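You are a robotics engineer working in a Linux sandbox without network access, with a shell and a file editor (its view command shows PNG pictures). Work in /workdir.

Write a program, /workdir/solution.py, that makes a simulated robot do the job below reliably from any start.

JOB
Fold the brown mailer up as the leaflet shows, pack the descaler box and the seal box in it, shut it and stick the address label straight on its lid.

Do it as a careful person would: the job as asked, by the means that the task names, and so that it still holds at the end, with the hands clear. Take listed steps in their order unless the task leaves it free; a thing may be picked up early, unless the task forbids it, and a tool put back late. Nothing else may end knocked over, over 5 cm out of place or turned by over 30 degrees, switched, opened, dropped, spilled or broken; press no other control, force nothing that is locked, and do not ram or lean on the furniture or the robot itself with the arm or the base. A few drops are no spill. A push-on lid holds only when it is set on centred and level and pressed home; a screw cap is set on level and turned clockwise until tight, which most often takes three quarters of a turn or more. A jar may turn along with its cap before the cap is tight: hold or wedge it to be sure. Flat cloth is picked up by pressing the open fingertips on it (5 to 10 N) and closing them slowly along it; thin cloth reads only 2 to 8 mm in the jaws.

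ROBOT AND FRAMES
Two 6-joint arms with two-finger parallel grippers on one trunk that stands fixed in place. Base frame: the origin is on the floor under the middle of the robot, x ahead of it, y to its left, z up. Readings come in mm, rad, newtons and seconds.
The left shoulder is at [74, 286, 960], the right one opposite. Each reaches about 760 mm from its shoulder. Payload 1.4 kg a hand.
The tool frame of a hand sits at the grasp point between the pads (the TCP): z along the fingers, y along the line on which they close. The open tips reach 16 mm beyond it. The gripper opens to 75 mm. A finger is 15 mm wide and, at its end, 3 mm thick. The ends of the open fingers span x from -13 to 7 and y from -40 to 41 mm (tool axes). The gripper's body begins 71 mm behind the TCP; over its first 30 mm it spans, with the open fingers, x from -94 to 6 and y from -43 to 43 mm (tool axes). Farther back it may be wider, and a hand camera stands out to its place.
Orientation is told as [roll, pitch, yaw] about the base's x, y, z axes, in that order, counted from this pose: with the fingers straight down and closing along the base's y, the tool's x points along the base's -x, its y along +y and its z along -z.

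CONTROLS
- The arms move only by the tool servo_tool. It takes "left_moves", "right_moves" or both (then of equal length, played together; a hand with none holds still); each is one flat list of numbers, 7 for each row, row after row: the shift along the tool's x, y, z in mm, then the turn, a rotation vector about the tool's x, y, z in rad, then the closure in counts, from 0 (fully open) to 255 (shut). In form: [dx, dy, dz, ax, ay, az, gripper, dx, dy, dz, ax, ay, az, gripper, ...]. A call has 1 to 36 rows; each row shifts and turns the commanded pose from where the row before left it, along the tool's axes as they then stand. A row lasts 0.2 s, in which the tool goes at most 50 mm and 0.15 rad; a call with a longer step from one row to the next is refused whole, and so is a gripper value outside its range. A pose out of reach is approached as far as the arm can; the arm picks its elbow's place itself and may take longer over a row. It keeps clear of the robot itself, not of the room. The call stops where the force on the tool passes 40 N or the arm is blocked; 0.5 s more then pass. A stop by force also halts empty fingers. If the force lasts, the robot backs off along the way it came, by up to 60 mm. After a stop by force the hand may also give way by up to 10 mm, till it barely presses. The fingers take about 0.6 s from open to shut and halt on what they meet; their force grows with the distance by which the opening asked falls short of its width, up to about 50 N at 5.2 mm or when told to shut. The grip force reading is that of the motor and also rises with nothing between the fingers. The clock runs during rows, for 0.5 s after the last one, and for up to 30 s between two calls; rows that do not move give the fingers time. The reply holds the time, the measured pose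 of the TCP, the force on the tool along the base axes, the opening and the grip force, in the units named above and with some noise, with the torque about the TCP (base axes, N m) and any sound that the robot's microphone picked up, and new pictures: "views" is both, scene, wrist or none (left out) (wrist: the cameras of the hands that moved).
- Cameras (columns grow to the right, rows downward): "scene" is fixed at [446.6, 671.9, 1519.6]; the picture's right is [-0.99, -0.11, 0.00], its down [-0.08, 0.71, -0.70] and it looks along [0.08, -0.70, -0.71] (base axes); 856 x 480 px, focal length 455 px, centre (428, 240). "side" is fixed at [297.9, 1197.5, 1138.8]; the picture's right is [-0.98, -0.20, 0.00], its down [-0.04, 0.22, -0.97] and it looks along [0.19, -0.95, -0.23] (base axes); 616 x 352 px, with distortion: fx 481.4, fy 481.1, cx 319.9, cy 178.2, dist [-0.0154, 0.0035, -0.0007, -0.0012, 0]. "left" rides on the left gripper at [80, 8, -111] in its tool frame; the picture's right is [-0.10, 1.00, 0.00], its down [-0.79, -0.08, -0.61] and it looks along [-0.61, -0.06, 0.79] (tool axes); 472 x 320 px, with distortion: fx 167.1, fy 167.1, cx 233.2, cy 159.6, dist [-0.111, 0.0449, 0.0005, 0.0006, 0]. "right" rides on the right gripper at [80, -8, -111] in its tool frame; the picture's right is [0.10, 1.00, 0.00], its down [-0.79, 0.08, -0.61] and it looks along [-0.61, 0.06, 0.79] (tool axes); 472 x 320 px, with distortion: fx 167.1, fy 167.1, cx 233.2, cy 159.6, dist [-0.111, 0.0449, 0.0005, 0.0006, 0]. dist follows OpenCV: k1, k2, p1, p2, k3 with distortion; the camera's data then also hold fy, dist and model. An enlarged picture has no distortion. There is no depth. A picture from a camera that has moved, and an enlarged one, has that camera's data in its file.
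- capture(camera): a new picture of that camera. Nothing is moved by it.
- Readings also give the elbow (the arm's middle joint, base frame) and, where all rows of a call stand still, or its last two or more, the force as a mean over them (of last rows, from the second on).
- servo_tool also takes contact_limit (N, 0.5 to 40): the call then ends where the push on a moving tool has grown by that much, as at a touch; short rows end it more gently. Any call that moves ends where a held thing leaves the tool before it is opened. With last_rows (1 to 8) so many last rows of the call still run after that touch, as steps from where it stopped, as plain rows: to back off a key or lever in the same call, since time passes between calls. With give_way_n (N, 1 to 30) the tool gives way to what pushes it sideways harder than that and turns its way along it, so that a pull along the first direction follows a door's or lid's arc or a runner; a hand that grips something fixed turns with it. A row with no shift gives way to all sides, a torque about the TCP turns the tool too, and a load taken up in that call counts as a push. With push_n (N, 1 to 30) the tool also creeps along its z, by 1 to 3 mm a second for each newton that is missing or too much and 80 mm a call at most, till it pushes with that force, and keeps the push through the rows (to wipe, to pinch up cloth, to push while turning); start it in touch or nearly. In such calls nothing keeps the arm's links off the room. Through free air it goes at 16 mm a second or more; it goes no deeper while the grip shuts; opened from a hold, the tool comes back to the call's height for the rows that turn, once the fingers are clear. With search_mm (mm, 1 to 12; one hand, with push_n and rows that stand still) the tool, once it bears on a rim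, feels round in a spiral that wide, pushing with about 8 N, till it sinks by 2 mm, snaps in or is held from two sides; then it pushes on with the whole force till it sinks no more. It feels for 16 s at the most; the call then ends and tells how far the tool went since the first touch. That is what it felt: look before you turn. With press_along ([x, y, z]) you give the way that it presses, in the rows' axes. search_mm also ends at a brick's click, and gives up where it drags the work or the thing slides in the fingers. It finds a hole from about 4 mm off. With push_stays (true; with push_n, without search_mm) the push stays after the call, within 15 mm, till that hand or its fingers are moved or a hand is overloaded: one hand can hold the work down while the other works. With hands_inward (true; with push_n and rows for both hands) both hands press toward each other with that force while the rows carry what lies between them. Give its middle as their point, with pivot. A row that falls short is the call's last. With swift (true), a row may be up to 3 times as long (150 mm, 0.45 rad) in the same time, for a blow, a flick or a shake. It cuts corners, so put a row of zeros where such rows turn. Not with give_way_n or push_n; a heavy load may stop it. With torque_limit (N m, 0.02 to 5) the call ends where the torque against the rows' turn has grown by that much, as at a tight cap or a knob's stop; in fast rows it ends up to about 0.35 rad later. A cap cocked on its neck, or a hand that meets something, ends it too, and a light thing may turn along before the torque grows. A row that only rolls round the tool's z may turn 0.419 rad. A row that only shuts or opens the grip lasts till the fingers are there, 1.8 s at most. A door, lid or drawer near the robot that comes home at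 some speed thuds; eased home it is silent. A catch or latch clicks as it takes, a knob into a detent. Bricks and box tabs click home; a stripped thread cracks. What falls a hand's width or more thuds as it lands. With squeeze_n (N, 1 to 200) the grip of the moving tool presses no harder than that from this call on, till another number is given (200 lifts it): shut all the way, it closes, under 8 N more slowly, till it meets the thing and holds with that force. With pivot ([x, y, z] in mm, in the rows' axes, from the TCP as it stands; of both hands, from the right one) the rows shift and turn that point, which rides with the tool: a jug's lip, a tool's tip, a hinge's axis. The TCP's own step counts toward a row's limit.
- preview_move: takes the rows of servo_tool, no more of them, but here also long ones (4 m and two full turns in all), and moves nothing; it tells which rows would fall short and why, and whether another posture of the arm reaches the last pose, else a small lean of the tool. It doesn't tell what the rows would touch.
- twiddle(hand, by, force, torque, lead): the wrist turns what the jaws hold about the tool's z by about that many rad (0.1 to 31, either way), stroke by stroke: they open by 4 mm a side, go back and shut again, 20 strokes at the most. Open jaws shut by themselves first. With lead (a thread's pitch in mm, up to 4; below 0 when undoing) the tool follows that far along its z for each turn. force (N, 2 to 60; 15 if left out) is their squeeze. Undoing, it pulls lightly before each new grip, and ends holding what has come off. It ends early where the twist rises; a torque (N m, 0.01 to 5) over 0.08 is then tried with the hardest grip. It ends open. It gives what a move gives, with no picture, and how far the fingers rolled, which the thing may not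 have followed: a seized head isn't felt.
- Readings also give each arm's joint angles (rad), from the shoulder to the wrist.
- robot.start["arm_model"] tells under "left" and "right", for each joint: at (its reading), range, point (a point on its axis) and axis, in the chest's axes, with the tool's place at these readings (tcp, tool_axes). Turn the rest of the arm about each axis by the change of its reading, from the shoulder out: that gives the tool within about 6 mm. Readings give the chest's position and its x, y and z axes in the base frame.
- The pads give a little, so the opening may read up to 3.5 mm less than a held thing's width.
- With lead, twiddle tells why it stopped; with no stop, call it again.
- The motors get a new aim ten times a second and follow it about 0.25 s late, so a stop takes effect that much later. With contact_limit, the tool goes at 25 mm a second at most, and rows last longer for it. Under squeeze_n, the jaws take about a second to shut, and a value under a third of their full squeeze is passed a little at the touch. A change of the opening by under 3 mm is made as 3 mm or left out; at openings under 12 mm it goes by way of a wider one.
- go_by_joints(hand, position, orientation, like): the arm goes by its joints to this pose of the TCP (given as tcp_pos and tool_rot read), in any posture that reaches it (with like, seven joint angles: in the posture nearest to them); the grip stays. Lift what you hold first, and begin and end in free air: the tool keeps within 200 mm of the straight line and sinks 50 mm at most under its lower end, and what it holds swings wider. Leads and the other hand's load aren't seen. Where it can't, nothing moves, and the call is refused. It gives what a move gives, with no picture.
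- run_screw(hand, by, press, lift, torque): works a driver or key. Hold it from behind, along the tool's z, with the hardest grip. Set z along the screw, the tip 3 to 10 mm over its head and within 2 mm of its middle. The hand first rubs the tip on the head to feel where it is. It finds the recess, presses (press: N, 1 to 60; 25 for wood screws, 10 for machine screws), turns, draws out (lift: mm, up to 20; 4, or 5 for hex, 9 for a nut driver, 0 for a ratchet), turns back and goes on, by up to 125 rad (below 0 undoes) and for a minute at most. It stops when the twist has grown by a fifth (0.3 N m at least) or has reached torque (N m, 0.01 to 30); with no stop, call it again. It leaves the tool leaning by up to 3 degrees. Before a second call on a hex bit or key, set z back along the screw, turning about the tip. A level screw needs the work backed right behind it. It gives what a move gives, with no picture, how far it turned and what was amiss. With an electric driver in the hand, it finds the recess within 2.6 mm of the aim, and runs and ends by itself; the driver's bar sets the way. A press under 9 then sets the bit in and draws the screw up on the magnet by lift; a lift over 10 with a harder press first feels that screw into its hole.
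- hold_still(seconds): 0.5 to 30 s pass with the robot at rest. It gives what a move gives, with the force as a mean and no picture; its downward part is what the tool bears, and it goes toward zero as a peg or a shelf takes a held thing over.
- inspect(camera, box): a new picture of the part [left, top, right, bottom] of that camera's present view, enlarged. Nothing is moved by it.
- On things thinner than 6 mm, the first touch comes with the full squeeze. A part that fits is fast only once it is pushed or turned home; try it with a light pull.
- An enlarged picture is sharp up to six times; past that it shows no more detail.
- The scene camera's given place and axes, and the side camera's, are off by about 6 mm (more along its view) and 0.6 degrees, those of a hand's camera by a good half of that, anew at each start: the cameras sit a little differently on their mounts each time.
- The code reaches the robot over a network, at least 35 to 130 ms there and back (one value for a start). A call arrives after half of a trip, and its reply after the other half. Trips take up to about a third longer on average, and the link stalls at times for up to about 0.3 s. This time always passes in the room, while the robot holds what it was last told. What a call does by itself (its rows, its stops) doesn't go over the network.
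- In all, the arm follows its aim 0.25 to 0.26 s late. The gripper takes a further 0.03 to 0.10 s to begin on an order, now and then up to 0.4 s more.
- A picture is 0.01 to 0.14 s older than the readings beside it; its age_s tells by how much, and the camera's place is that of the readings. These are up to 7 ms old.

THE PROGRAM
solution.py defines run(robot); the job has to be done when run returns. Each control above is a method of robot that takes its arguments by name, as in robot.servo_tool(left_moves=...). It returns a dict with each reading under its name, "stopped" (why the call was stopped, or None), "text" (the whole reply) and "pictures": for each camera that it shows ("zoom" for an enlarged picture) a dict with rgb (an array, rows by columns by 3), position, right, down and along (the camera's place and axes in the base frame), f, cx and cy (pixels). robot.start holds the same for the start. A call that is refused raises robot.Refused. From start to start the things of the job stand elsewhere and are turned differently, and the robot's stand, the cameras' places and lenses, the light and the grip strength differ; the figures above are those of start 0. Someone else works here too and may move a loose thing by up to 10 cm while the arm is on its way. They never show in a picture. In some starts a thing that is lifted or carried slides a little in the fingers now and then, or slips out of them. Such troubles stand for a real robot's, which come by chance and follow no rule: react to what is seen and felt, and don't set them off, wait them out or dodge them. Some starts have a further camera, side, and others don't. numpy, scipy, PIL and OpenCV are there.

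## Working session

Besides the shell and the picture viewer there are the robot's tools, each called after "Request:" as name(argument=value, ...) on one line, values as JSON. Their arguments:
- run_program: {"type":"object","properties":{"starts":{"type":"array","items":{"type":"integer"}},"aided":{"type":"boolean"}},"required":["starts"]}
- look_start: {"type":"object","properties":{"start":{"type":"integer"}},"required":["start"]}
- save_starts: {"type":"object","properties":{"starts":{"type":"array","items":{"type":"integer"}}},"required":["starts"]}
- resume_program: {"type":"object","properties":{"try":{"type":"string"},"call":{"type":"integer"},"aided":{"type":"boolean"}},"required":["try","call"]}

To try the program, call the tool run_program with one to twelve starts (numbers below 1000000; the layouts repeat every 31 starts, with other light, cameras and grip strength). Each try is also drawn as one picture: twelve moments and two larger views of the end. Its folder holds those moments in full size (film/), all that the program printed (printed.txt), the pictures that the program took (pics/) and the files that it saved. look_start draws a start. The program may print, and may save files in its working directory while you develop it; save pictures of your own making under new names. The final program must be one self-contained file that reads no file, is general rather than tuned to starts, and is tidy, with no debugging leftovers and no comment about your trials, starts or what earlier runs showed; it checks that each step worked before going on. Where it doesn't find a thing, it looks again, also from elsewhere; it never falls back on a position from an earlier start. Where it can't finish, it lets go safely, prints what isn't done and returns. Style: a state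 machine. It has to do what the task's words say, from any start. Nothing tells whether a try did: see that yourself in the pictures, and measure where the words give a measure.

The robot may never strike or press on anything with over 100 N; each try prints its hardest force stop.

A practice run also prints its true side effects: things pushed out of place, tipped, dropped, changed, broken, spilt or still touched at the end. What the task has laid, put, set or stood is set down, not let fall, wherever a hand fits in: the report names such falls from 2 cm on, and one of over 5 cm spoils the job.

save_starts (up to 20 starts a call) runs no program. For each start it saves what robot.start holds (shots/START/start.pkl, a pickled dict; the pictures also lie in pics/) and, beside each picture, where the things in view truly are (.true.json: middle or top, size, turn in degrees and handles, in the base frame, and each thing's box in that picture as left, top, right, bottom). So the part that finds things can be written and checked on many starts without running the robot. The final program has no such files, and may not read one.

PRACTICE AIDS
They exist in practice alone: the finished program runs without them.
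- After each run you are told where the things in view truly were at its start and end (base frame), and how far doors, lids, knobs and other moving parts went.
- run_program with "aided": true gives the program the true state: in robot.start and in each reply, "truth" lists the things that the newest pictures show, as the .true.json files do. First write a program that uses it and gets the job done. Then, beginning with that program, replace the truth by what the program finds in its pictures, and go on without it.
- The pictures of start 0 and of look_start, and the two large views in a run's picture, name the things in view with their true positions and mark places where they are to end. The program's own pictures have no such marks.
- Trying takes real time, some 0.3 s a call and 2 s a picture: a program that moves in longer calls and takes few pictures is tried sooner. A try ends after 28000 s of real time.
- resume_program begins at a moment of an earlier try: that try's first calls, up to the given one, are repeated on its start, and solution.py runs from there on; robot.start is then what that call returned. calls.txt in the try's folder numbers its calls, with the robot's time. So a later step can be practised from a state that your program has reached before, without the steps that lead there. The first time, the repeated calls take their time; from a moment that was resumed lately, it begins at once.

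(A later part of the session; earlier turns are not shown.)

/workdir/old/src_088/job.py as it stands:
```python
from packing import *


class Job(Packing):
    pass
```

```bash
cd /workdir && cat src/job.py
```

```text
from packing import *

# ---------------------------------------------------------------- the state machine

MOST_VISITS, MOST_TROUBLES = 10, 4
MOST_ASKEW = 6.0


class Job(Packing):
    """Each state looks at how things stand, does its step if that is still to do, and names the state that follows.
    After trouble the hands let go, the mailer is looked over, and the same state is entered anew."""

    def work(self, state):
        troubled, visits, troubles = False, Counter(), Counter()
        while state and visits[state] < MOST_VISITS and troubles[state] < MOST_TROUBLES:
            visits[state] += 1
            try:
                if troubled:
                    self.recover()
                self.mark(state.__name__)
                state, troubled = state(), False
            except (Trouble, ValueError, self.hands.robot.Refused) as trouble:
                print(f"Trouble in {state.__name__.replace('_', ' ')}: {trouble}")
                self.note_trouble()
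                troubles[state] += 1
                troubled = True
        if state:
            print(f"Not done: {state.__name__.replace('_', ' ')}, and the steps after it")
        self.leave()

    def recover(self):
        self.clear_hands()
        if not self.at_work:
            self.find_blank()
        for share in (1, 0.3) * bool(self.calibrated):
            self.look(dict.fromkeys(self.at_work, 40 * share), 30 * share, least=0.25 * (share < 1))
            if share == 1:
                self.lookout("left", self.mailer.place(0, 0, 30), 340)

    def leave(self):
        for step in (self.clear_hands, self.put_back):
            try:
                step()
            except (Trouble, self.hands.robot.Refused) as trouble:
                print(f"Not done: taking the hands clear ({trouble})")

    def fetching(self):
        self.find_blank()
        if self.lies_at(TURNING_SPOT, 30):
            return self.calibrating
        self.slide_blank(TURNING_SPOT)
        return self.fetching

    def calibrating(self):
        if not self.lies_at(TURNING_SPOT, 45):
            return self.fetching
        self.calibrate()
        return self.placing

    def placing(self):
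        self.at_work, yaw = (), self.mailer.place.yaw
        if abs(yaw - WALL_SPOT.yaw) < 9:
            if self.lies_at(WALL_SPOT, 35):
                return self.raising_back
            self.park("right")
            self.slide_blank(WALL_SPOT)
        elif not self.lies_at(TURNING_SPOT, 60):
            self.park("right")
            self.slide_blank(TURNING_SPOT)
        elif yaw < -60:
            self.turn_blank(-48, vec(-205, 57, 0), -V)
        else:
            s = np.sign(WALL_SPOT.yaw - yaw)
            self.turn_blank(WALL_SPOT.yaw, vec(s * 83, 265, 0), -s * U)
        self.look(drift=20)
        return self.placing

    def raising_back(self):
        self.at_work, angles = ("back", "lid", "flap"), self.mailer.angles
        if angles["back"] > 80:
            return self.raising_front
        if not self.lies_at(WALL_SPOT, 45):
            self.slide_blank(WALL_SPOT)
            self.look(drift=20)
        self.raise_back_wall()
        return self.raising_back

    def raising_front(self):
        self.at_work = "front", "back", "lid"
        if self.mailer.angles["front"] > 62:
            self.park("right")
            return self.folding_right_ears
        if self.mailer.angles["front"] < 33:
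            self.wedge_front_wall()
            self.lift_front_wall()
        if self.mailer.angles["front"] < 33:
            raise Trouble("the front wall was not lifted")
        self.overfold_front_wall()
        return self.raising_front

    def folding_right_ears(self):
        self.at_work = "front", "back", "right back ear", "right front ear"
        self.hold_front(-62, 0.43)
        self.carry(Frame(385, 285, -86))
        self.fold_ears("right")
        return self.raising_right_side

    def raising_right_side(self):
        self.at_work = "right outer", "right rim", "right inner"
        if self.mailer.angles["right outer"] > 32:
            return self.rolling_right_side
        self.hold_front(-62, 0.43)
        self.carry(Frame(400, 335, -86))
        if not self.ears_are_in("right"):
            return self.folding_right_ears
        self.raise_side("right", ROLLING_SPOT)
        return self.raising_right_side

    def rolling_right_side(self):
        self.hold_front(-62, 0.43)
        self.carry(ROLLING_SPOT)
        self.roll_side("right")
        return self.folding_left_ears

    def folding_left_ears(self):
        self.at_work = "lid", "left back ear", "left front ear"
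        self.hold_side("right")
        self.carry(LEFT_SIDE_SPOT)
        self.fold_ears("left")
        return self.raising_left_side

    def raising_left_side(self):
        self.at_work = "left outer", "left rim", "left inner"
        if self.mailer.angles["left outer"] > 32:
            return self.rolling_left_side
        self.hold_side("right")
        self.carry(LEFT_SIDE_SPOT)
        if not self.ears_are_in("left"):
            return self.folding_left_ears
        self.raise_side("left")
        return self.raising_left_side

    def rolling_left_side(self):
        self.hold_side("right")
        self.carry(LEFT_SIDE_SPOT)
        self.roll_side("left")
        return self.placing_for_packing

    def placing_for_packing(self):
        self.at_work = ("lid",)
        self.hold_side("left")
        self.park("right")
        self.carry(Frame(430, 172, -55), 2)
        self.clear_hands()
        self.look({"lid": 8})
        return self.surveying

    def surveying(self):
        self.find_label()
        self.find(SEALS)
        return self.packing_descaler

    def packing_descaler(self):
        return self.packing_seals if self.pack(DESCALER, -31) else self.packing_descaler

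    def packing_seals(self):
        return self.placing_for_wings if self.pack(SEALS, 33) else self.packing_seals

    def placing_for_wings(self):
        self.park("right")
        self.look({"lid": 8})
        self.hold_side("left")
        self.carry(Frame(415, 225, -56), 2)
        return self.folding_left_wing

    def folding_left_wing(self):
        self.at_work = "lid", "left wing"
        if self.mailer.angles["left wing"] > 72:
            return self.folding_right_wing
        self.hold_side("right")
        self.carry(self.mailer.place, 10)
        self.fold_wing("left")
        return self.folding_left_wing

    def folding_right_wing(self):
        self.at_work = "lid", "right wing"
        if self.mailer.angles["right wing"] > 72:
            return self.folding_flap
        self.hold_front(-48, 1.15)
        self.park("right")
        self.carry(Frame(402, 165, -88))
        self.fold_wing("right")
        return self.folding_right_wing

    def folding_flap(self):
        self.at_work = "lid", "flap"
        if self.mailer.angles["flap"] > 40:
            return self.placing_for_lid
        self.hold_front(-48, 1.15)
        self.carry(Frame(380, 156, -90), within=6)
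        self.crease_flap("right")
        return self.folding_flap

    def placing_for_lid(self):
        self.park("right")
        self.hold_front(-48, 1.15)
        self.carry(Frame(380, 202, -84), 2)
        self.release()
        self.look({"lid": 10, "flap": 15})
        return self.shutting

    def shutting(self):
        if self.mailer.angles["lid"] > 82:
            return self.peeling_label
        if self.mailer.angles["lid"] < 20:
            self.lean_lid()
        else:
            self.tuck_lid()
        return self.shutting

    def peeling_label(self):
        self.at_work = ("lid",)
        self.find_label()
        self.park("left", "right")
        self.peel()
        return self.sticking_label

    def sticking_label(self):
        side = self.label_plan[0]
        if self.label_is_on_feeder():
            self.hands[side].unload()
            return self.peeling_label
        if self.hands[side].loaded:
            self.stick()
        return self.pressing_label

    def pressing_label(self):
        place = self.label_on_lid()
        if place is None:
            return self.peeling_label
        self.dab(place)
        return self.checking

    def checking(self):
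        place = self.label_on_lid()
        self.park("left", "right")
        self.look({"lid": 15})
        if self.mailer.angles["lid"] < 80:
            print("Not done: the lid has come open again")
        if place is None or abs(wrap(place.yaw - self.mailer.place.yaw, 180)) > MOST_ASKEW:
            print("Not done: the label does not lie straight on the lid")


def run(robot):
    job = Job(robot)
    job.work(job.fetching)
```

```bash
cd /workdir && cat src/packing.py
```

```text
from folding import *

# ---------------------------------------------------------------- the cartons and the label
# The label's own axes: y from the end that juts out of its feeder to the other end.

DESCALER = Block("descaler box", (90, 50, 20), Camera.blue)
SEALS = Block("seal box", (75, 46, 18), Camera.yellow)
LABEL = Block("address label", (60, 90, 0), Camera.white)
BOARD_TOP, FEEDER_TOP = TABLE + 12, TABLE + 87
FEEDER_OUTLINE = ((56, -19), (56, 93), (-56, 93), (-56, -19))
SEARCH_SPOTS = ((480, -220), (580, -330), (600, -130), (350, -330), (350, -130), (430, 40))
PACKING_LEAN, PACKING_SQUEEZE = 38, 12
TIP_CORNER = vec(7, 0, 16)


class Packing(Folding):
    def __init__(self, robot):
        super().__init__(robot)
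        self.seen, self.taken_at, self.in_hand, self.label_plan = {}, {}, None, None

    def over_floor(self, point):
        return (abs(self.mailer.place.local(point)[:2]) < (HALF_WIDTH, HALF_DEPTH)).all()

    def top_of(self, thing, point):
        """How high the label lies, or the top of a carton that stands at a point: in the mailer, on the board or on the table."""
        if thing.name == LABEL.name:
            return FEEDER_TOP
        on_board = self.fixtures[1].gaps(np.array([[*point[:2], TABLE, 0]]))[0] < 5
        return thing.size[2] + (TABLE + CARD if self.over_floor(point) else BOARD_TOP if on_board else TABLE)

    def measure(self, thing, stand):
        """Measures a thing near where it is thought to be, if need be from a second side; gives it and the camera, or None."""
        camera = None
        for _ in range(2):
            view = self.lookout("right", thing.place.origin, 250, camera and camera.position)
            camera, (x, y, height) = view.camera, thing.place.origin
            score, found = thing.search(view, vec(x, y) + vec(-1, 1)[:, None] * 110, height, stand)
            ray = found.place.origin - camera.position
            x, y, height = camera.position + ray * (self.top_of(thing, found.place.origin) - camera.position[2]) / ray[2]
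            found, share, _ = fit_thing([view], thing.at(Frame(x, y, found.place.yaw, height)), {}, 10)
            self.note(f"   close {score:.2f} {share:.2f}", found, view)
            if score > 0.55 and score + share > 1.2:
                return found, camera

    def find(self, thing, stand=None):
        """Looks for a carton or the label where it was last seen, and then from one place after another."""
        found = thing.name in self.seen and self.measure(self.seen[thing.name], stand)
        for spot in SEARCH_SPOTS:
            if found:
                break
            height = FEEDER_TOP if stand else BOARD_TOP + thing.size[2]
            score, guess = thing.search(self.lookout("right", vec(*spot, height), 370), spot + vec(-1, 1)[:, None] * (280, 230), height, stand)
            self.note(f"{thing.name} from {spot}: {score:.2f} {guess.place.origin.round()} {guess.place.yaw:.0f}")
            found = score > 0.45 and self.measure(guess, stand)
        if not found:
            raise Trouble(f"the {thing.name} was not found")
        self.seen[thing.name] = found[0]
        return found

    def find_label(self):
        """Finds the label, tells its ends apart by the barcode, and notes where the feeder and the board under it stand."""
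        label, camera = self.find(LABEL, FEEDER_OUTLINE)
        barcode = np.mgrid[-18:19:2, -33:-18:2, :1].reshape(3, -1).T
        place = min((label.place, label.place.moved(0, 0, 180)), key=lambda place: sample(camera.image.min(2), camera.project(place(barcode))).mean())
        self.seen[LABEL.name] = label.at(place)
        self.fixtures = [Block("feeder", (120, 118, 75), place=place.within(0, 38)),
                         Block("board", (160, 340, 12), place=place.within(0, -68, BOARD_TOP - FEEDER_TOP))]

    def as_block(self):
        return Block("mailer", (200, 126, WALL + CARD), place=self.mailer.place.within(0, 0, WALL + CARD))

    def grasping(self, carton, way, gap, rise=0.0):
        """The goal with the fingers astride a carton; the way tells toward which end they lean, and how far they roll."""
        end, lean, roll = way
        place = carton.place.within(0, 0, -carton.size[2], end)
        return Goal(place(2, 0, 2 + rise), place.axes @ about(X, roll) @ leaning(lean, 0, -X), gap, TIP_CORNER)

    def best_grasp(self, carton, blocks):
        """The room that the best way of taking a carton leaves, and that way."""
        def merit(way):
            room = self.room("right", [self.grasping(carton, way, carton.size[1] + 20, rise) for rise in (0, 25, 55, 110)], blocks)
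            return min(room, 12) - abs(way[1] - PACKING_LEAN) / 4 - abs(way[2]) / 5, way

        return max(merit((end, lean, roll)) for end in (0, 180) for lean in (32, 38, 44) for roll in (0, -6, 6, -11, 11))

    def shove(self, carton, blocks):
        """Two fingertips on a carton's top turn and slide it to where it can be taken."""
        hands, place = self.hands, carton.place
        shifts = [vec(0, 0, 0)] + [size * vec(*polar(bearing), 0) for size in (20, 40) for bearing in range(0, 360, 45)]
        moves = sorted(((shift, turn) for shift in shifts for turn in range(-90, 91, 15)), key=lambda move: np.linalg.norm(move[0]) + abs(move[1]) / 1.5)
        for shift, turn in moves[1:]:
            places = [place.moved(*shift[:2] * t, turn * t) for t in np.linspace(0, 1, 5)]
            rims = np.vstack([np.c_[line, np.zeros(len(line))] for there in places for line in carton.at(there).lines(5)[:4]])
            if min(block.gaps(rims).min() for block in blocks) < 5 or self.best_grasp(carton.at(places[-1]), blocks)[0] < 6:
                continue
            ways = [[Goal(there.origin, there.axes @ about(Z, across) @ leaning(lean, 0, -X), gap, TIP + vec(7 * np.sign(lean), 0, 0)) for there in places]
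                    for across, gap in ((0, 26), (90, 48), (180, 26), (270, 48)) for lean in (-15, 0, 15, 30, 45)]
            room, path = max(((self.room("right", path + [path[0].shifted(90 * Z), path[-1].shifted(90 * Z)], blocks), path) for path in ways), key=lambda pair: pair[0])
            if room > 4:
                self.note(f"shove {shift.round()} {turn} room {room:.0f}")
                self.swing("right", path[0].shifted(90 * Z))
                hands.move(speed=100, right=path[0].shifted(8 * Z))
                hands.settle("right", within=2)
                hands.move(speed=50, right=[goal.but(force=-4 * Z) for goal in path])
                hands.settle("right", pressed=[Z], within=3)
                self.lift_off("right", 90 * Z)
                self.seen[carton.name] = carton.at(places[-1])
                return
        raise Trouble(f"the {carton.name} lies out of reach")

    def pick(self, carton, way):
        """Takes a carton, after a last look, and lifts it."""
        hands, gap = self.hands, carton.size[1] + 20
        self.swing("right", self.grasping(carton, way, gap, 110))
        hands.move(right=self.grasping(carton, way, gap, 45))
        hands.settle("right", within=2)
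        view = self.eyes.hand_view("right")
        seen, share, _ = fit_thing([view], carton, {}, 4)
        self.note(f"   before {share:.2f}", seen, view)
        if share < 0.4 or np.linalg.norm(seen.place.origin - carton.place.origin) > 12:
            raise Trouble(f"the {carton.name} is no longer where it was seen")
        goal = self.grasping(seen, way, gap)
        hands.move(speed=100, right=goal.shifted(22 * Z))
        hands.settle("right", within=1.5)
        hands.move(speed=60, right=goal)
        hands.settle("right", within=1.5, tries=2)
        self.show("astride", "right")
        self.close_on("right", goal, carton.size[1] - 6, PACKING_SQUEEZE)
        self.show("closed", "right")
        grip = Goal(*hands["right"].pose(), 0, np.zeros(3))
        ends = seen.place(np.outer((-1, 0, 1), X) * (seen.size[0] / 2 - 18) - 4 * Z)
        hands["right"].load = np.c_[(ends - grip.position) @ grip.axes, np.full(3, 24)]
        self.taken_at["right"], self.in_hand = goal, (carton, way)
        hands.move(speed=100, right=goal.shifted(110 * Z, gap=0))

    def put(self, across):
        """Sets the carton that is in hand down on the mailer's floor, near the back wall."""
        hands, (carton, (_, lean, _)) = self.hands, self.in_hand

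        def setting_down():
            there = carton.at(self.mailer.place.within(across, 4, CARD + carton.size[2], 90))
            return there, self.grasping(there, (0, lean, 0), 0), self.mailer.place.axes[:, 1]

        there, goal, back = setting_down()
        self.swing("right", goal.shifted(110 * Z - 60 * back))
        self.look({"lid": 5})
        there, goal, back = setting_down()
        hands.move(speed=100, right=[goal.shifted(85 * Z - 25 * back), goal.shifted(74 * Z - 4 * back)])
        hands.settle("right", within=1.5)
        self.show("over", "right")
        hands.move(speed=60, right=goal.shifted(28 * Z))
        hands.settle("right", within=1.5, tries=2)
        hands.move(speed=40, dwell=1, right=goal.but(force=-3 * Z))
        self.show("down", "right")
        if hands["right"].point(TIP_CORNER)[2] - goal.point[2] > 10:
            raise Trouble(f"the {carton.name} did not come down on the mailer's floor")
        hands["right"].unload()
        self.seen[carton.name], goal = there, goal.but(gap=carton.size[1] + 7)
        hands.move(dwell=2, right=goal)
        hands.move(speed=100, right=[goal.shifted(30 * Z), goal.shifted(75 * Z - 25 * back), goal.shifted(110 * Z - 70 * back)])

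    def pack(self, carton, across):
        """Does what is next to get a carton into the mailer; tells whether it was seen to lie there."""
        if not self.hands["right"].loaded:
            carton, _ = self.find(carton)
            if self.over_floor(carton.place.origin):
                return True
            blocks = self.fixtures + [self.as_block()] + [other for other in self.seen.values() if other is not carton]
            room, way = self.best_grasp(carton, blocks)
            self.note(f"grasp {room:.0f} {way}")
            if room < 0:
                self.shove(carton, blocks)
                return False
            self.pick(carton, way)
        self.put(across)
        return False

    def put_back(self):
        """What a hand still carries is set down where it was taken."""
        for side, goal in self.taken_at.items():
            if self.hands[side].loaded:
                self.swing(side, goal.shifted(110 * Z, gap=0))
                self.hands.move(speed=60, dwell=1, **{side: goal.but(gap=0)})
                self.hands[side].unload()
                self.let_go(side, goal.gap)
                self.park(side)

    def holding_label(self, place, way, gap=0.0, along=-28.0, rise=0.0):
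        """The goal with the label's free end between the pads. The way tells how far that end is bent up and twisted,
        how far askew the fingers point, and where their flat side faces."""
        bend, twist, askew, flat = way
        forward, aside = polar(askew)
        axes = about(Y, np.sign(askew) * twist) @ about(X, -bend) @ tool_axes(vec(aside, forward, 0), flat * vec(-forward, aside, 0))
        return Goal(place(-8 * aside, along, rise), place.axes @ axes, gap, TIP + 7 * np.sign(flat * askew) * X)

    def peeling(self, place, way):
        """The goals by which the open fingers come to the label, and those by which they then peel it off."""
        grip = self.holding_label(place, way, 30 + way[1] / 2)
        back = -30 * grip.axes[:, 2]
        return ([grip.shifted(1.3 * back + 80 * Z), grip.shifted(1.3 * back), grip],
                [self.holding_label(place, way, 0, along, rise) for along, rise in ((-26, 12), (-20, 28), (-8, 50), (2, 80), (2, 110))])

    def laying(self, place, way):
        """The goals by which the label's far end is laid on the lid, and those by which the fingers then leave it."""
        rise = 0.45 * way[0] + 0.2 * way[1]
        goals = [self.holding_label(place, way, 0, along, rise + more) for along, more in ((-8, 75), (-8, 38), (-15, 12), (-19, 0))]
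        opened = goals[-1].shifted(4 * Z, gap=12 + way[1] / 4)
        away = -45 * opened.axes[:, 2]
        return goals, [opened, opened.shifted(away), opened.shifted(away + 50 * Z)]

    def label_spot(self, turn):
        return self.mailer.place.within(12, 1, WALL + CARD / 2, turn)

    def plan_label(self, label):
        """Which hand takes the label in which way, and in which way and turn it lays it."""
        box, plans = [self.as_block()], []
        for side in SIGN:
            for askew, flat in ((askew, flat) for askew in range(-90, 91, 10) for flat in (-1, 1) if flat * askew >= -30):
                twists = (0, 12, 24, 36) if abs(askew) > 30 else (0,)
                taken = max((min(12, self.room(side, sum(self.peeling(label.place, way), []), self.fixtures)) - abs(way[0] - 20) / 8 - way[1] / 6, way)
                            for way in ((bend, twist, askew, flat) for bend in (5, 20, 35, 50) for twist in twists))
                if taken[0] > -20:
                    laid = max((min(12, self.room(side, sum(self.laying(self.label_spot(turn), way), []), box + self.fixtures)) - abs(way[0] - 30) / 8 - way[1] / 6, way, turn)
                               for way in ((bend, twist, askew, flat) for bend in (22, 30, 40, 50) for twist in twists) for turn in (0, 180))
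                    plans.append((min(taken[0], laid[0]) + (taken[0] + laid[0]) / 10 - abs(askew) / 60, side, taken[1], *laid[1:]))
        if not plans or max(plans)[0] < -12:
            raise Trouble("no hand can both take the label and lay it on the lid")
        self.note(f"plan {max(plans)}")
        return max(plans)[1:]

    def label_is_on_feeder(self):
        """Whether the scene camera still shows white in the label's place on the dark feeder."""
        place = self.seen[LABEL.name].place
        view = self.eyes.scene_view(place.origin, 90)
        pixels = view.camera.project(place(np.mgrid[-20:21:4, -5:36:4, :1].reshape(3, -1).T))
        pixels = pixels[view.camera.shows(pixels) & (sample(view.hidden, pixels) == 0)]
        white = np.percentile(self.eyes.scene.image.min(2), 99.5)
        self.note(f"feeder {len(pixels)} {sample(view.camera.image.min(2), pixels).sum() / max(1, len(pixels)):.0f} of {white:.0f}")
        return len(pixels) > 20 and sample(view.camera.image.min(2), pixels).mean() > 0.65 * white

    def peel(self):
        """Pinches the label's free end, lifts it off its feeder and brings it over the lid."""
        hands, label = self.hands, self.seen[LABEL.name]
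        side, way, *laid = self.plan_label(label)
        self.label_plan = side, *laid
        coming, leaving = self.peeling(label.place, way)
        self.swing(side, coming[0])
        hands.move(speed=100, **{side: coming[1]})
        hands.settle(side, within=1.5)
        hands.move(speed=50, **{side: coming[2]})
        hands.settle(side, within=1.2)
        self.show("astride", side)
        self.snap(centre=label.place.origin, half=70)
        self.close_on(side, coming[2], -np.inf, 30)
        self.snap(centre=label.place.origin, half=70)
        hands.move(speed=50, **{side: leaving})
        self.snap(centre=label.place.origin + 100 * Z, half=70)
        straight = self.holding_label(label.place, (0, 0, *way[2:]))
        hands[side].load = np.c_[(label.place(np.outer((-15, 5, 20), Y)) - straight.position) @ straight.axes, np.full(3, 32)]
        self.taken_at[side] = coming[2]
        self.swing(side, self.laying(self.label_spot(laid[1]), laid[0])[0][0])

    def stick(self):
        """The label's far end is laid on the lid and pinned by the other hand; the fingers then slide off its glue."""
        side, way, turn = self.label_plan
        self.look({"lid": 3})
        hands, other, spot = self.hands, OTHER[side], self.label_spot(turn)
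        coming, leaving = self.laying(spot, way)
        self.swing(side, coming[0])
        hands.move(speed=80, **{side: coming[1]})
        hands.settle(side, within=1.5)
        self.snap(centre=spot.origin, half=80)
        hands.track(side, coming[2:], speed=30)
        self.show("laid", side)
        self.snap(centre=spot.origin, half=80)
        hands[side].unload()
        things = np.vstack([hands[side].spheres(hands[side].joints_for(goal), goal.gap) for goal in leaving[:2]])

        def merit(lean, axes):
            goal = touching(spot(0, 33, 0), axes, -Z)
            return min(25, self.room(other, [goal, goal.shifted(90 * unit(Z - axes[:, 2]))], self.fixtures, things)) - lean / 10, axes

        _, axes = max((merit(lean, about(Z, bearing) @ leaning(lean, 0, vec(*polar(facing), 0)))
                       for lean in (0, 15, 30, 45) for bearing in range(0, 360, 30) for facing in (0, 90, 180, 270)), key=lambda pair: pair[0])
        self.pin(other, spot(0, 33, 0), axes, force=6)
        self.show("pinned", side, other)
        self.snap(centre=spot.origin, half=80)
        hands.move(dwell=3, **{side: leaving[0]})
        hands.move(speed=30, **{side: leaving[1]})
        self.snap(centre=spot.origin, half=80)
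        self.lift_off(other)
        self.park(other)
        hands.move(**{side: leaving[2]})
        self.park(side)

    def label_on_lid(self):
        """Where the label lies on the lid, or None."""
        spot, camera = self.label_spot(self.label_plan[2]), None
        for _ in range(2):
            view = self.lookout("left", spot.origin, 230, camera and camera.position)
            score, label = LABEL.search(view, spot.origin[:2] + vec(-1, 1)[:, None] * 60, spot.origin[2])
            (label, share, _), camera = fit_thing([view], label, {}, 6), view.camera
            self.note(f"   on lid {score:.2f} {share:.2f} askew {wrap(label.place.yaw - spot.yaw, 180):.1f}", label, view)
            if score > 0.5 and share > 0.4:
                return Frame(*label.place.origin[:2], spot.yaw + wrap(label.place.yaw - spot.yaw, 180), spot.origin[2])

    def dab(self, place):
        """Presses the label on with both fingertips, from its pinned end to the other and from its middle outward."""
        hands, axes = self.hands, place.axes @ leaning(0, 0, Y * np.sign(-place.axes[0, 1]))
        self.swing("left", Goal(place(0, 38, 70), axes, 8))
        for gap in (8, 30, 50):
            dabs = [Goal(place(0, along, 0), axes, gap) for along in np.linspace(38, -38, 7)]
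            hands.move(left=dabs[0].shifted(14 * Z))
            hands.settle("left", within=1.5)
            for goal in dabs:
                pressed, clear = goal.but(force=-8 * Z), goal.shifted(12 * Z)
                hands.move(speed=60, left=[clear, goal.shifted(3 * Z), pressed, pressed, pressed, goal, clear, clear])
            self.show(f"dabbed {gap}", "left")
        self.lift_off("left", 70 * Z)
```

```bash
cd /workdir && cat mock.py && cat src/seeing.py && timeout 500 python3 mock.py 0 2>&1 | grep -v '^#' | head -40
```

```text
"""dry run: python3 mock.py START ; ideal arms, drawn pictures; reports clearances"""
import sys,glob,json,pickle,runpy,os; sys.path.insert(0,'/workdir/src')
import dev
from dev import *
class Mock:
    dry=True
    class Refused(Exception): pass
    def __init__(s,n):
        s.start=pickle.load(open(f'/workdir/shots/{n}/start.pkl','rb'));s.r=dict(s.start);s.k=0
        s.c={h:[*arm_points(h,Arm(h,s.r).joints)[:2],0] for h in SIGN};s.job=None
    def set(s,arms):
        s.c={h:[*arm_points(h,a.aim)[:2],255*(1-a.goal.gap/75)] for h,a in arms.items()}
    def out(s):
        for h,c in s.c.items():
            p,R=c[:2]
            if s.job and h in s.loaded: p,R,_=arm_points(h,s.loaded[h])
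            s.r[h+'_tcp_pos']=list(p);s.r[h+'_tool_rot']=list(Rotation.from_matrix(R*[-1,1,-1]).as_euler('xyz'));s.r[h+'_finger_gap']=75*(1-c[2]/255)
        return dict(s.r,stopped=None,text='')
    loaded={}
    def __getattr__(s,n): return lambda **k:s.out()
def play(self,steps,options):
    """ideal motion, with checks"""
    w={};job=JOB[0];job.spy.n+=1;self.heard+='click, click'
    for goals in (dict(zip(steps,row)) for row in zip(*steps.values())):
        for h,g in goals.items():
            a=self[h];a.goal=g;a.trim=np.zeros(6);a.aim=a.aim_for(g);a.joints=a.joints_for(g);a.gap=max(g.gap,49 if len(a.load) and a.holding else 2.3)
            for q in(a.aim,a.joints):
                if joint_room(q)<.1: w[h+' reach']=min(w.get(h+' reach',(9,)),(round(joint_room(q),2),str(np.degrees(q).round())))
            if min(a.aim[4],np.pi-a.aim[4])<.2: w[h+' singular']=1
        def low(k,v,lim):
            if v<lim: w[k]=min(w.get(k,99),round(v))
        sp={h:arm_spheres(h,self[h].aim,self[h].gap) for h in SIGN};low('arms(aim)',gap_between(*sp.values()),5)
        for h in steps: low(h+' trunk',gap_to_trunk(sp[h]),0)
        sp={h:arm_spheres(h,self[h].joints,self[h].gap) for h in SIGN};low('arms',gap_between(*sp.values()),20)
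        for h in steps:
            g=goals[h];P=hand_points(g.gap)@g.axes.T+g.position;low(h+' table',min(P[:,2].min(),(sp[h][:29,2]-sp[h][:29,3]).min())-TABLE,-.5)
            if getattr(job,'reached','') not in('surveying*','packing_descaler','packing_seals','peeling_label','sticking_label') and sp[h][:,1].min()<110 and not any(x.name=='find' for x in traceback.extract_stack()):
                ne=np.vstack([sp[h],job.mailer.spheres()]) if job.mailer and getattr(job,'reached','') not in('fetching','calibrating') else sp[h];ne=ne[(ne[:,1]<110)&(ne[:,2]<900)]
                if len(ne): low(h+' feeder',min(b.gaps(ne).min() for b in FEEDERS),12)
            if job.mailer:
                for name,(T,sh) in job.mailer.poses().items():
                    if name in getattr(job,'touching',()) or not any(abs(job.mailer.angles[k])>5 for k in chain(name)): continue
                    L=(sp[h][:,:3]-sh)@T;poly=np.float32(PANELS[name][3]);near=abs(L[:,2]-1.5)<sp[h][:,3]+1
                    for l,r in zip(L[near],sp[h][near,3]):
                        if r>11: low(h+' '+name,np.hypot(max(0,-cv2.pointPolygonTest(poly,(l[0],l[1]),True)),l[2]-1.5)-r-1.5,0)
    if w:
        f=[x for x in traceback.extract_stack() if x.filename.endswith(('job.py','solution.py','skills.py','folding.py','packing.py'))][-1];key=(f.name,f.lineno,tuple(w))
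        if key not in SAID or os.environ.get('ALL'): print('MOCK',getattr(job,'reached','')[:14],f.name,f.lineno,str(w).replace('np.float64',''),file=sys.stderr)
        SAID.add(key)
SAID=set()
def layout(n):
    t=json.load(open(f'/workdir/shots/{n}/pics/000_scene.true.json'));t={x['name']:x for x in (t['things'] if isinstance(t,dict) else t)}
    x=t['address label'];yaw=x['yaw'];yaw+=180*(about(Z,yaw)[:,1]@(vec(*x['centre'])-vec(*t['seal box']['centre']))<0)
    p=Frame(*x['centre'][:2],yaw,827)
    return LABEL.at(p),[Block("feeder",(120,118,75),place=p.within(0,38)),Block("board",(160,340,12),place=p.within(0,-68,-75))],[b.at(Frame(*t[b.name]['centre'][:2],t[b.name]['yaw'],752+b.size[2])) for b in(DESCALER,SEALS)]
FEEDERS=[b for n in range(31) for b in layout(n)[1]+layout(n)[2] if max(l[:,1].max() for l in b.lines(2))>-60]
def chain(n): return [] if n is None else [n]+chain(PANELS[n][0])
def hand_points(gap):
    P=[(x,s*(gap/2+y),z) for s in(-1,1) for x,z,t in((7,16,3),(-7,16,3),(-22,-3,8),(-44,-23,15),(-64,-36,20),(-101,-47,25),(7,-50,25),(7,-70,27),(-94,-70,27)) for y in(0,t)]
    return np.array(P+[(x,y,z) for x in(-94,6) for y in(-43,43) for z in(-71,-101)]+[(x,y,z) for x in(70,105) for y in(-22,22) for z in(-100,-136)],float)
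JOB=[]
if __name__=='__main__':
    Hands.play=play;Hands.settle=lambda *a,**k:None;Arm.correct=lambda *a,**k:None;Hands.wait=lambda *a,**k:None
    init=Dev.__init__
    def init2(s,r): init(s,r);JOB.append(s)
    Dev.__init__=init2;n=int(sys.argv[1]) if len(sys.argv)>1 else 0
    def fb(s):
        s.park('left','right');x,y,a=json.load(open('/workdir/truepose.json'))[n];s.mailer=s.mailer or Mailer(Frame(x,y,np.degrees(a)))
    def find(s,thing,stand=None):
        label,_,cs=layout(n);x=s.seen.get(thing.name) or {b.name:b for b in[label]+cs}[thing.name]
        s.lookout('right',x.place.origin,250);s.seen[thing.name]=x
        return x,None
    def find_label(s):
        find(s,LABEL);s.fixtures=layout(n)[1]
    Dev.find=find;Dev.find_label=find_label;Eyes.hand_view=Eyes.scene_view=lambda *a:None
    Dev.label_is_on_feeder=lambda s:False
    def lol(s): p=s.label_spot(s.label_plan[2]);s.lookout('left',p.origin,230);return p
    Dev.label_on_lid=lol
    import packing;packing.fit_thing=lambda views,thing,*a:(thing,1,{})
    close=Dev.close_on
    Dev.close_on=lambda s,side,goal,least=1.2,squeeze=40:close(s,side,goal,-9,squeeze)
    Dev.find_blank=fb
    def cal(s):
        for h in SIGN:
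            G=s.calibration_goals(h,11)
            for g in G: s.swing(h,g)
            s.park(h)
        s.calibrated=True
    Dev.calibrate=cal;Dev.crush=lambda *a,**k:None
    os.makedirs('/tmp/mock',exist_ok=True);os.chdir('/tmp/mock')
    if not os.environ.get('V'): sys.stdout=open('out.txt','w')
    try: runpy.run_path('/workdir/solution.py')['run'](Mock(n))
    finally:
        sys.stdout.flush();print('mock done',[l for l in open('out.txt') if 'TROUBLE' in l],file=sys.stderr)
from cameras import *

# ---------------------------------------------------------------- seeing the folded mailer


def panel_edges(step=4.0):
    """For each panel, points round the edge of both its faces, and the way along the edge at each."""
    edges = {}
    for name, (*_, corners) in PANELS.items():
        points, ways = [], []
        for a, b in zip(corners, corners[1:] + corners[:1]):
            a, b = vec(*a, 0), vec(*b, 0)
            count = max(1, int(np.linalg.norm(b - a) / step))
            points += [a + (b - a) * (i + 0.5) / count for i in range(count)]
            ways += [unit(b - a)] * count
        edges[name] = np.vstack([points, points + CARD * Z]), np.vstack([ways, ways])
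    return edges


def panel_rings():
    """Each panel's outline, with enough points on it to bend in a wide lens."""
    return {name: np.array([vec(*a, CARD / 2) + vec(*np.subtract(b, a), 0) * t
                            for a, b in zip(corners, corners[1:] + corners[:1]) for t in (0, 0.25, 0.5, 0.75)])
            for name, (*_, corners) in PANELS.items()}


def panel_grids(step=14.0):
    """Points spread over each panel."""
    grid = np.mgrid[-240:240:step, -130:310:step].reshape(2, -1).T
    return {name: np.vstack([RINGS[name]] + [vec(*p, CARD / 2) for p in grid if cv2.pointPolygonTest(np.float32(corners), p, False) > 0])
            for name, (*_, corners) in PANELS.items()}


EDGES, RINGS = panel_edges(), panel_rings()
GRIDS = panel_grids()


class Mailer:
    """Where the mailer lies and how far each of its creases is folded, in degrees."""

    def __init__(self, place, angles=()):
        self.place, self.angles = place, {**dict.fromkeys(PANELS, 0.0), **dict(angles)}

    def changed(self, change, names):
        return Mailer(self.place.moved(*change[:3]), {**self.angles, **{n: self.angles[n] + d for n, d in zip(names, change[3:])}})

    def folded(self, angles, place=None):
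        return Mailer(place or self.place, {**self.angles, **angles})

    def gripping(self, panel, spot, skew, gap=0.0, flat_side=None):
        """The goal with a spot of a panel between the pads. The fingers point toward its crease and along skew;
        unless told otherwise, their flat side faces away from skew."""
        turn, shift = self.poses()[panel]
        axes = tool_axes(skew - PANELS[panel][2], -skew if flat_side is None else flat_side)
        return Goal(turn @ vec(*spot, CARD / 2) + shift, turn @ axes, gap, np.zeros(3))

    def poses(self):
        return {name: (self.place.axes @ turn, self.place(shift)) for name, (turn, shift) in panel_poses(self.angles).items()}

    def point(self, panel, u, v, w=CARD / 2):
        turn, shift = self.poses()[panel]
        return turn @ vec(u, v, w) + shift

    def edges(self):
        poses = self.poses()
        return (np.vstack([EDGES[name][0] @ turn.T + shift for name, (turn, shift) in poses.items()]),
                np.vstack([EDGES[name][1] @ turn.T for name, (turn, _) in poses.items()]))

    def spheres(self):
        points = np.vstack([GRIDS[name] @ turn.T + shift for name, (turn, shift) in self.poses().items()])
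        return np.c_[points, np.full(len(points), 3.0)]

    def faces(self, finely=False):
        return [(RINGS[name] + w * Z) @ turn.T + shift for name, (turn, shift) in self.poses().items()
                for w in ((-CARD / 2, CARD / 2) if finely else (0,))]

    def looks(self, view):
        """How much each pixel looks like this thing, the image in which its edges show, and the pixels that tell nothing."""
        return view.camera.card(), view.camera.warmth(), view.hidden | view.camera.dark(2)


class Block:
    """A carton or the label: its size, its colour, and where the middle of its top lies."""

    def __init__(self, name, size, colour=None, place=None):
        self.name, self.size, self.colour, self.place = name, vec(*size), colour, place
        self.outline = np.array([(1, 1), (-1, 1), (-1, -1), (1, -1)]) * self.size[:2] / 2

    def at(self, place):
        return Block(self.name, self.size, self.colour, place)

    def changed(self, change, names):
        return self.at(self.place.moved(*change))

    def lines(self, count):
        top, share = np.c_[self.outline, np.zeros(4)], np.linspace(0, 1, count, endpoint=False)[:, None]
        bottom = top - self.size[2] * Z
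        ends = [*zip(top, np.roll(top, -1, 0)), *zip(bottom, np.roll(bottom, -1, 0)), *zip(top, bottom)]
        return [self.place(a + (b - a) * share) for a, b in ends[:12 if self.size[2] else 4]]

    def edges(self):
        lines = [line[2:-1:1 if k < 8 else 3] for k, line in enumerate(self.lines(20))]
        return np.vstack(lines), np.vstack([np.tile(unit(line[1] - line[0]), (len(line), 1)) for line in lines])

    def faces(self, finely=False):
        top = np.vstack(self.lines(4)[:4])
        return [top - depth * self.place.axes[:, 2] for depth in np.linspace(0, self.size[2], 1 + int(self.size[2] / 2))]

    def gaps(self, spheres):
        beyond = abs(self.place.local(spheres[:, :3]) + self.size[2] / 2 * Z) - self.size / 2
        return np.linalg.norm(np.maximum(beyond, 0), axis=1) + np.minimum(beyond.max(1), 0) - spheres[:, 3]

    def looks(self, view):
        tint = self.colour(view.camera)
        return np.clip(tint, 0, 1), tint, view.hidden

    def search(self, view, region, height, stand=None):
        """How well this thing matches at best in a view, and the thing in that place; it may lie on a dark stand of a given outline."""
        likeness, _, hidden = self.looks(view)
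        against = 1 - likeness if stand is None else view.camera.black()
        score, place = match_shape(view.camera, np.float32((likeness - against) / 2 * (hidden == 0)), [self.outline],
                                   12 if stand is None else stand, height, region, 3.0, range(-180, 0 if stand is None else 180, 6))
        return score, self.at(place)


def silhouette(thing, camera, scale, finely=False):
    mask = np.zeros([int(n * scale) for n in camera.image.shape[:2]], np.uint8)
    for face in thing.faces(finely):
        cv2.fillPoly(mask, [np.int32(np.clip((camera.project(face) + 0.5) * scale - 0.5, -4000, 4000) * 16)], 1, shift=4)
    return mask


class View:
    """A camera in its true place, and which of its pixels the robot hides."""

    def __init__(self, camera, hidden):
        self.camera, self.hidden = camera, np.uint8(hidden)


def cover_best(sights, thing, doubts, drift):
    """Moves a thing and what is doubtful of its shape, step by smaller step, till its silhouette covers its colour best."""
    names, ballots = list(doubts), []
    spread = vec(drift, drift, drift / 2.5, *doubts.values())
    change = np.zeros(len(spread))
    for camera, likeness, _, hidden in sights:
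        scale = (200 if isinstance(thing, Mailer) else 470) / camera.image.shape[1]
        size = [int(n * scale) for n in camera.image.shape[1::-1]]
        ballots.append((camera, scale, cv2.resize((likeness - 0.5) * (hidden == 0), size, interpolation=cv2.INTER_AREA)))

    def merit(x):
        moved = thing.changed(x, names)
        return sum((votes * silhouette(moved, camera, scale)).sum() for camera, scale, votes in ballots) - 2 * ((x / spread) ** 2).sum()

    best = merit(change)
    for size in (1, 0.5, 0.25, 0.25, 0.12):
        for k in range(len(spread)):
            for trial in [change + np.eye(len(spread))[k] * spread[k] * size * t for t in (-2, -1, -0.5, 0.5, 1, 2)]:
                score = merit(trial)
                if score > best:
                    best, change = score, trial
    return change, spread


def fit_thing(views, thing, doubts, drift=8.0):
    """The thing as the views show it, the share of its outline found, and how sure each doubtful measure now is."""
    names, sights = list(doubts), [(view.camera, *thing.looks(view)) for view in views]
    change, spread = cover_best(sights, thing, doubts, drift)
    for reach in (6, 4, 3, 2):
        guess, found, expected = thing.changed(change, names), [], 0
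        points, ways = guess.edges()
        for camera, likeness, image, hidden in sights:
            cover = silhouette(guess, camera, 2.0, True)
            pixels, normals = camera.normals(points, ways)
            normals *= np.where(sample(cover, 2 * (pixels + 3 * normals) + 0.5) > 0, -1, 1)[:, None]
            covered = [sample(cover, 2 * (pixels + k * normals) + 0.5) > 0 for k in (-3, 0.9, 2, 4)]
            seen = covered[0] & ~np.any(covered[1:], 0) & camera.shows(pixels) & (sample(hidden, pixels) == 0)
            if seen.sum() > 10:
                edges, fall = find_edges(image, pixels[seen], normals[seen], reach)
                clear = (fall > 0.2 * np.percentile(fall, 75)) & (sample(likeness, edges - 3 * normals[seen]) > 0.2)
                found.append((camera, np.flatnonzero(seen)[clear], edges[clear], normals[seen][clear]))
                expected += seen.sum()
        if not found:
            return thing, 0.0, doubts

        def misfit(x):
            points = thing.changed(x, names).edges()[0]
            return np.concatenate([((camera.project(points[used]) - edges) * normals).sum(1)
                                   for camera, used, edges, normals in found] + [x / spread])

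        fit = least_squares(misfit, change, loss="cauchy", f_scale=max(0.7, reach / 4), x_scale=spread, ftol=1e-4)
        change = fit.x
    sure = 2 * np.sqrt(np.diag(np.linalg.pinv(fit.jac.T @ fit.jac)))[3:]
    return thing.changed(change, names), (abs(fit.fun[:-len(spread)]) < 1.5).sum() / expected, dict(zip(names, sure))


class Eyes:
    """Takes pictures and puts their cameras in their true places."""

    def __init__(self, hands):
        self.hands, self.robot = hands, hands.robot
        self.scene = Camera(self.robot.start["pictures"]["scene"])
        self.scene_error = np.zeros(6), self.scene.position

    def picture(self, name):
        return Camera(self.robot.capture(camera=name)["pictures"][name])

    def share_hidden(self, spheres):
        """How much of the table the spheres hide from the scene camera."""
        rays = np.mgrid[220:700:30, -400:500:30, TABLE:TABLE + 1].reshape(3, -1).T - self.scene.position
        rays /= np.linalg.norm(rays, axis=1, keepdims=True)
        centres = spheres[:, :3] - self.scene.position
        return ((centres**2).sum(1) - (rays @ centres.T) ** 2 < (spheres[:, 3] + 15) ** 2).any(1).mean()

    def robot_mask(self, camera, sides):
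        mask = np.zeros(camera.image.shape[:2], np.uint8)
        for arm in (self.hands[side] for side in sides):
            for sphere in arm_spheres(arm.side, arm.joints + arm.errors[:6], arm.gap):
                centre = sphere[:3] + arm.errors[6:9]
                depth = (centre - camera.position) @ camera.axes[:, 2]
                if depth > 1.5 * sphere[3]:
                    radius = (sphere[3] + 5) / depth * camera.focal[0] + 2
                    cv2.circle(mask, [int(v) for v in camera.project(centre)], int(radius), 1, -1)
        return mask

    def hand_view(self, side):
        arm, camera = self.hands[side], self.picture(side)
        true = true_camera(arm, camera, joints_of_picture(arm, camera), arm.errors)
        hidden = hand_mask(in_hand(camera, side, arm.errors[11:]), arm.gap) | self.robot_mask(true, set(SIGN) - {side})
        return View(true, hidden)

    def scene_view(self, centre=None, half=300.0):
        if centre is None:
            camera = self.picture("scene")
        else:
            given = self.scene.moved(*self.scene_error)
            pixels = given.project(centre + half * np.array([X, -X, Y, -Y, 0.8 * Z]))
            size = vec(*self.scene.image.shape[1::-1])
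            box = np.r_[np.clip(pixels.min(0), 0, size - 40), np.clip(pixels.max(0), 40, size)]
            camera = Camera(self.robot.inspect(camera="scene", box=[int(v) for v in box])["pictures"]["zoom"])
        camera = camera.moved(*self.scene_error)
        return View(camera, self.robot_mask(camera, SIGN))
MOCK raising_back raise_back_wall 110 {'arms': 13}
MOCK raising_back raise_back_wall 112 {'arms': 14}
MOCK raising_back lift_off 161 {'arms': 11}
MOCK raising_front swing 101 {'left reach': ((0.08), '[21. 30. 70. 83. 62. 18.]')}
MOCK raising_front lift_front_wall 169 {'right reach': ((0.03), '[ 50.  74.  30.  37. 113.  49.]'), 'arms(aim)': 1}
MOCK raising_front lift_front_wall 172 {'arms(aim)': 4}
MOCK raising_front lift_front_wall 172 {'arms': 13}
MOCK raising_front lift_front_wall 176 {'arms': 17}
MOCK folding_right_ fold_ear 285 {'right feeder': 0}
MOCK folding_right_ fold_ear 287 {'right feeder': 5}
MOCK raising_right_ raise_side 320 {'left reach': ((0.09), '[ 25.  22. 122.  44.  67. 113.]')}
MOCK raising_right_ raise_side 327 {'left reach': ((0.1), '[ 25.  23. 123.  43.  67. 112.]')}
MOCK raising_right_ carry 251 {'right feeder': 1}
MOCK raising_right_ carry 254 {'right feeder': 1}
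MOCK raising_right_ raise_side 350 {'right feeder': 1}
MOCK raising_right_ raise_side 355 {'right feeder': 1}
MOCK raising_right_ raise_side 357 {'right feeder': 1}
MOCK raising_right_ raise_side 358 {'right feeder': 1}
MOCK rolling_right_ roll_side 400 {'right feeder': 6}
MOCK rolling_right_ roll_side 403 {'right feeder': 8}
MOCK shutting lean_lid 524 {'left trunk': -2}
MOCK shutting swing 101 {'right feeder': 5}
MOCK shutting pin 142 {'right feeder': -6}
MOCK shutting pin 144 {'right feeder': -9}
MOCK shutting lift_off 161 {'right feeder': -7}
mock done []
```

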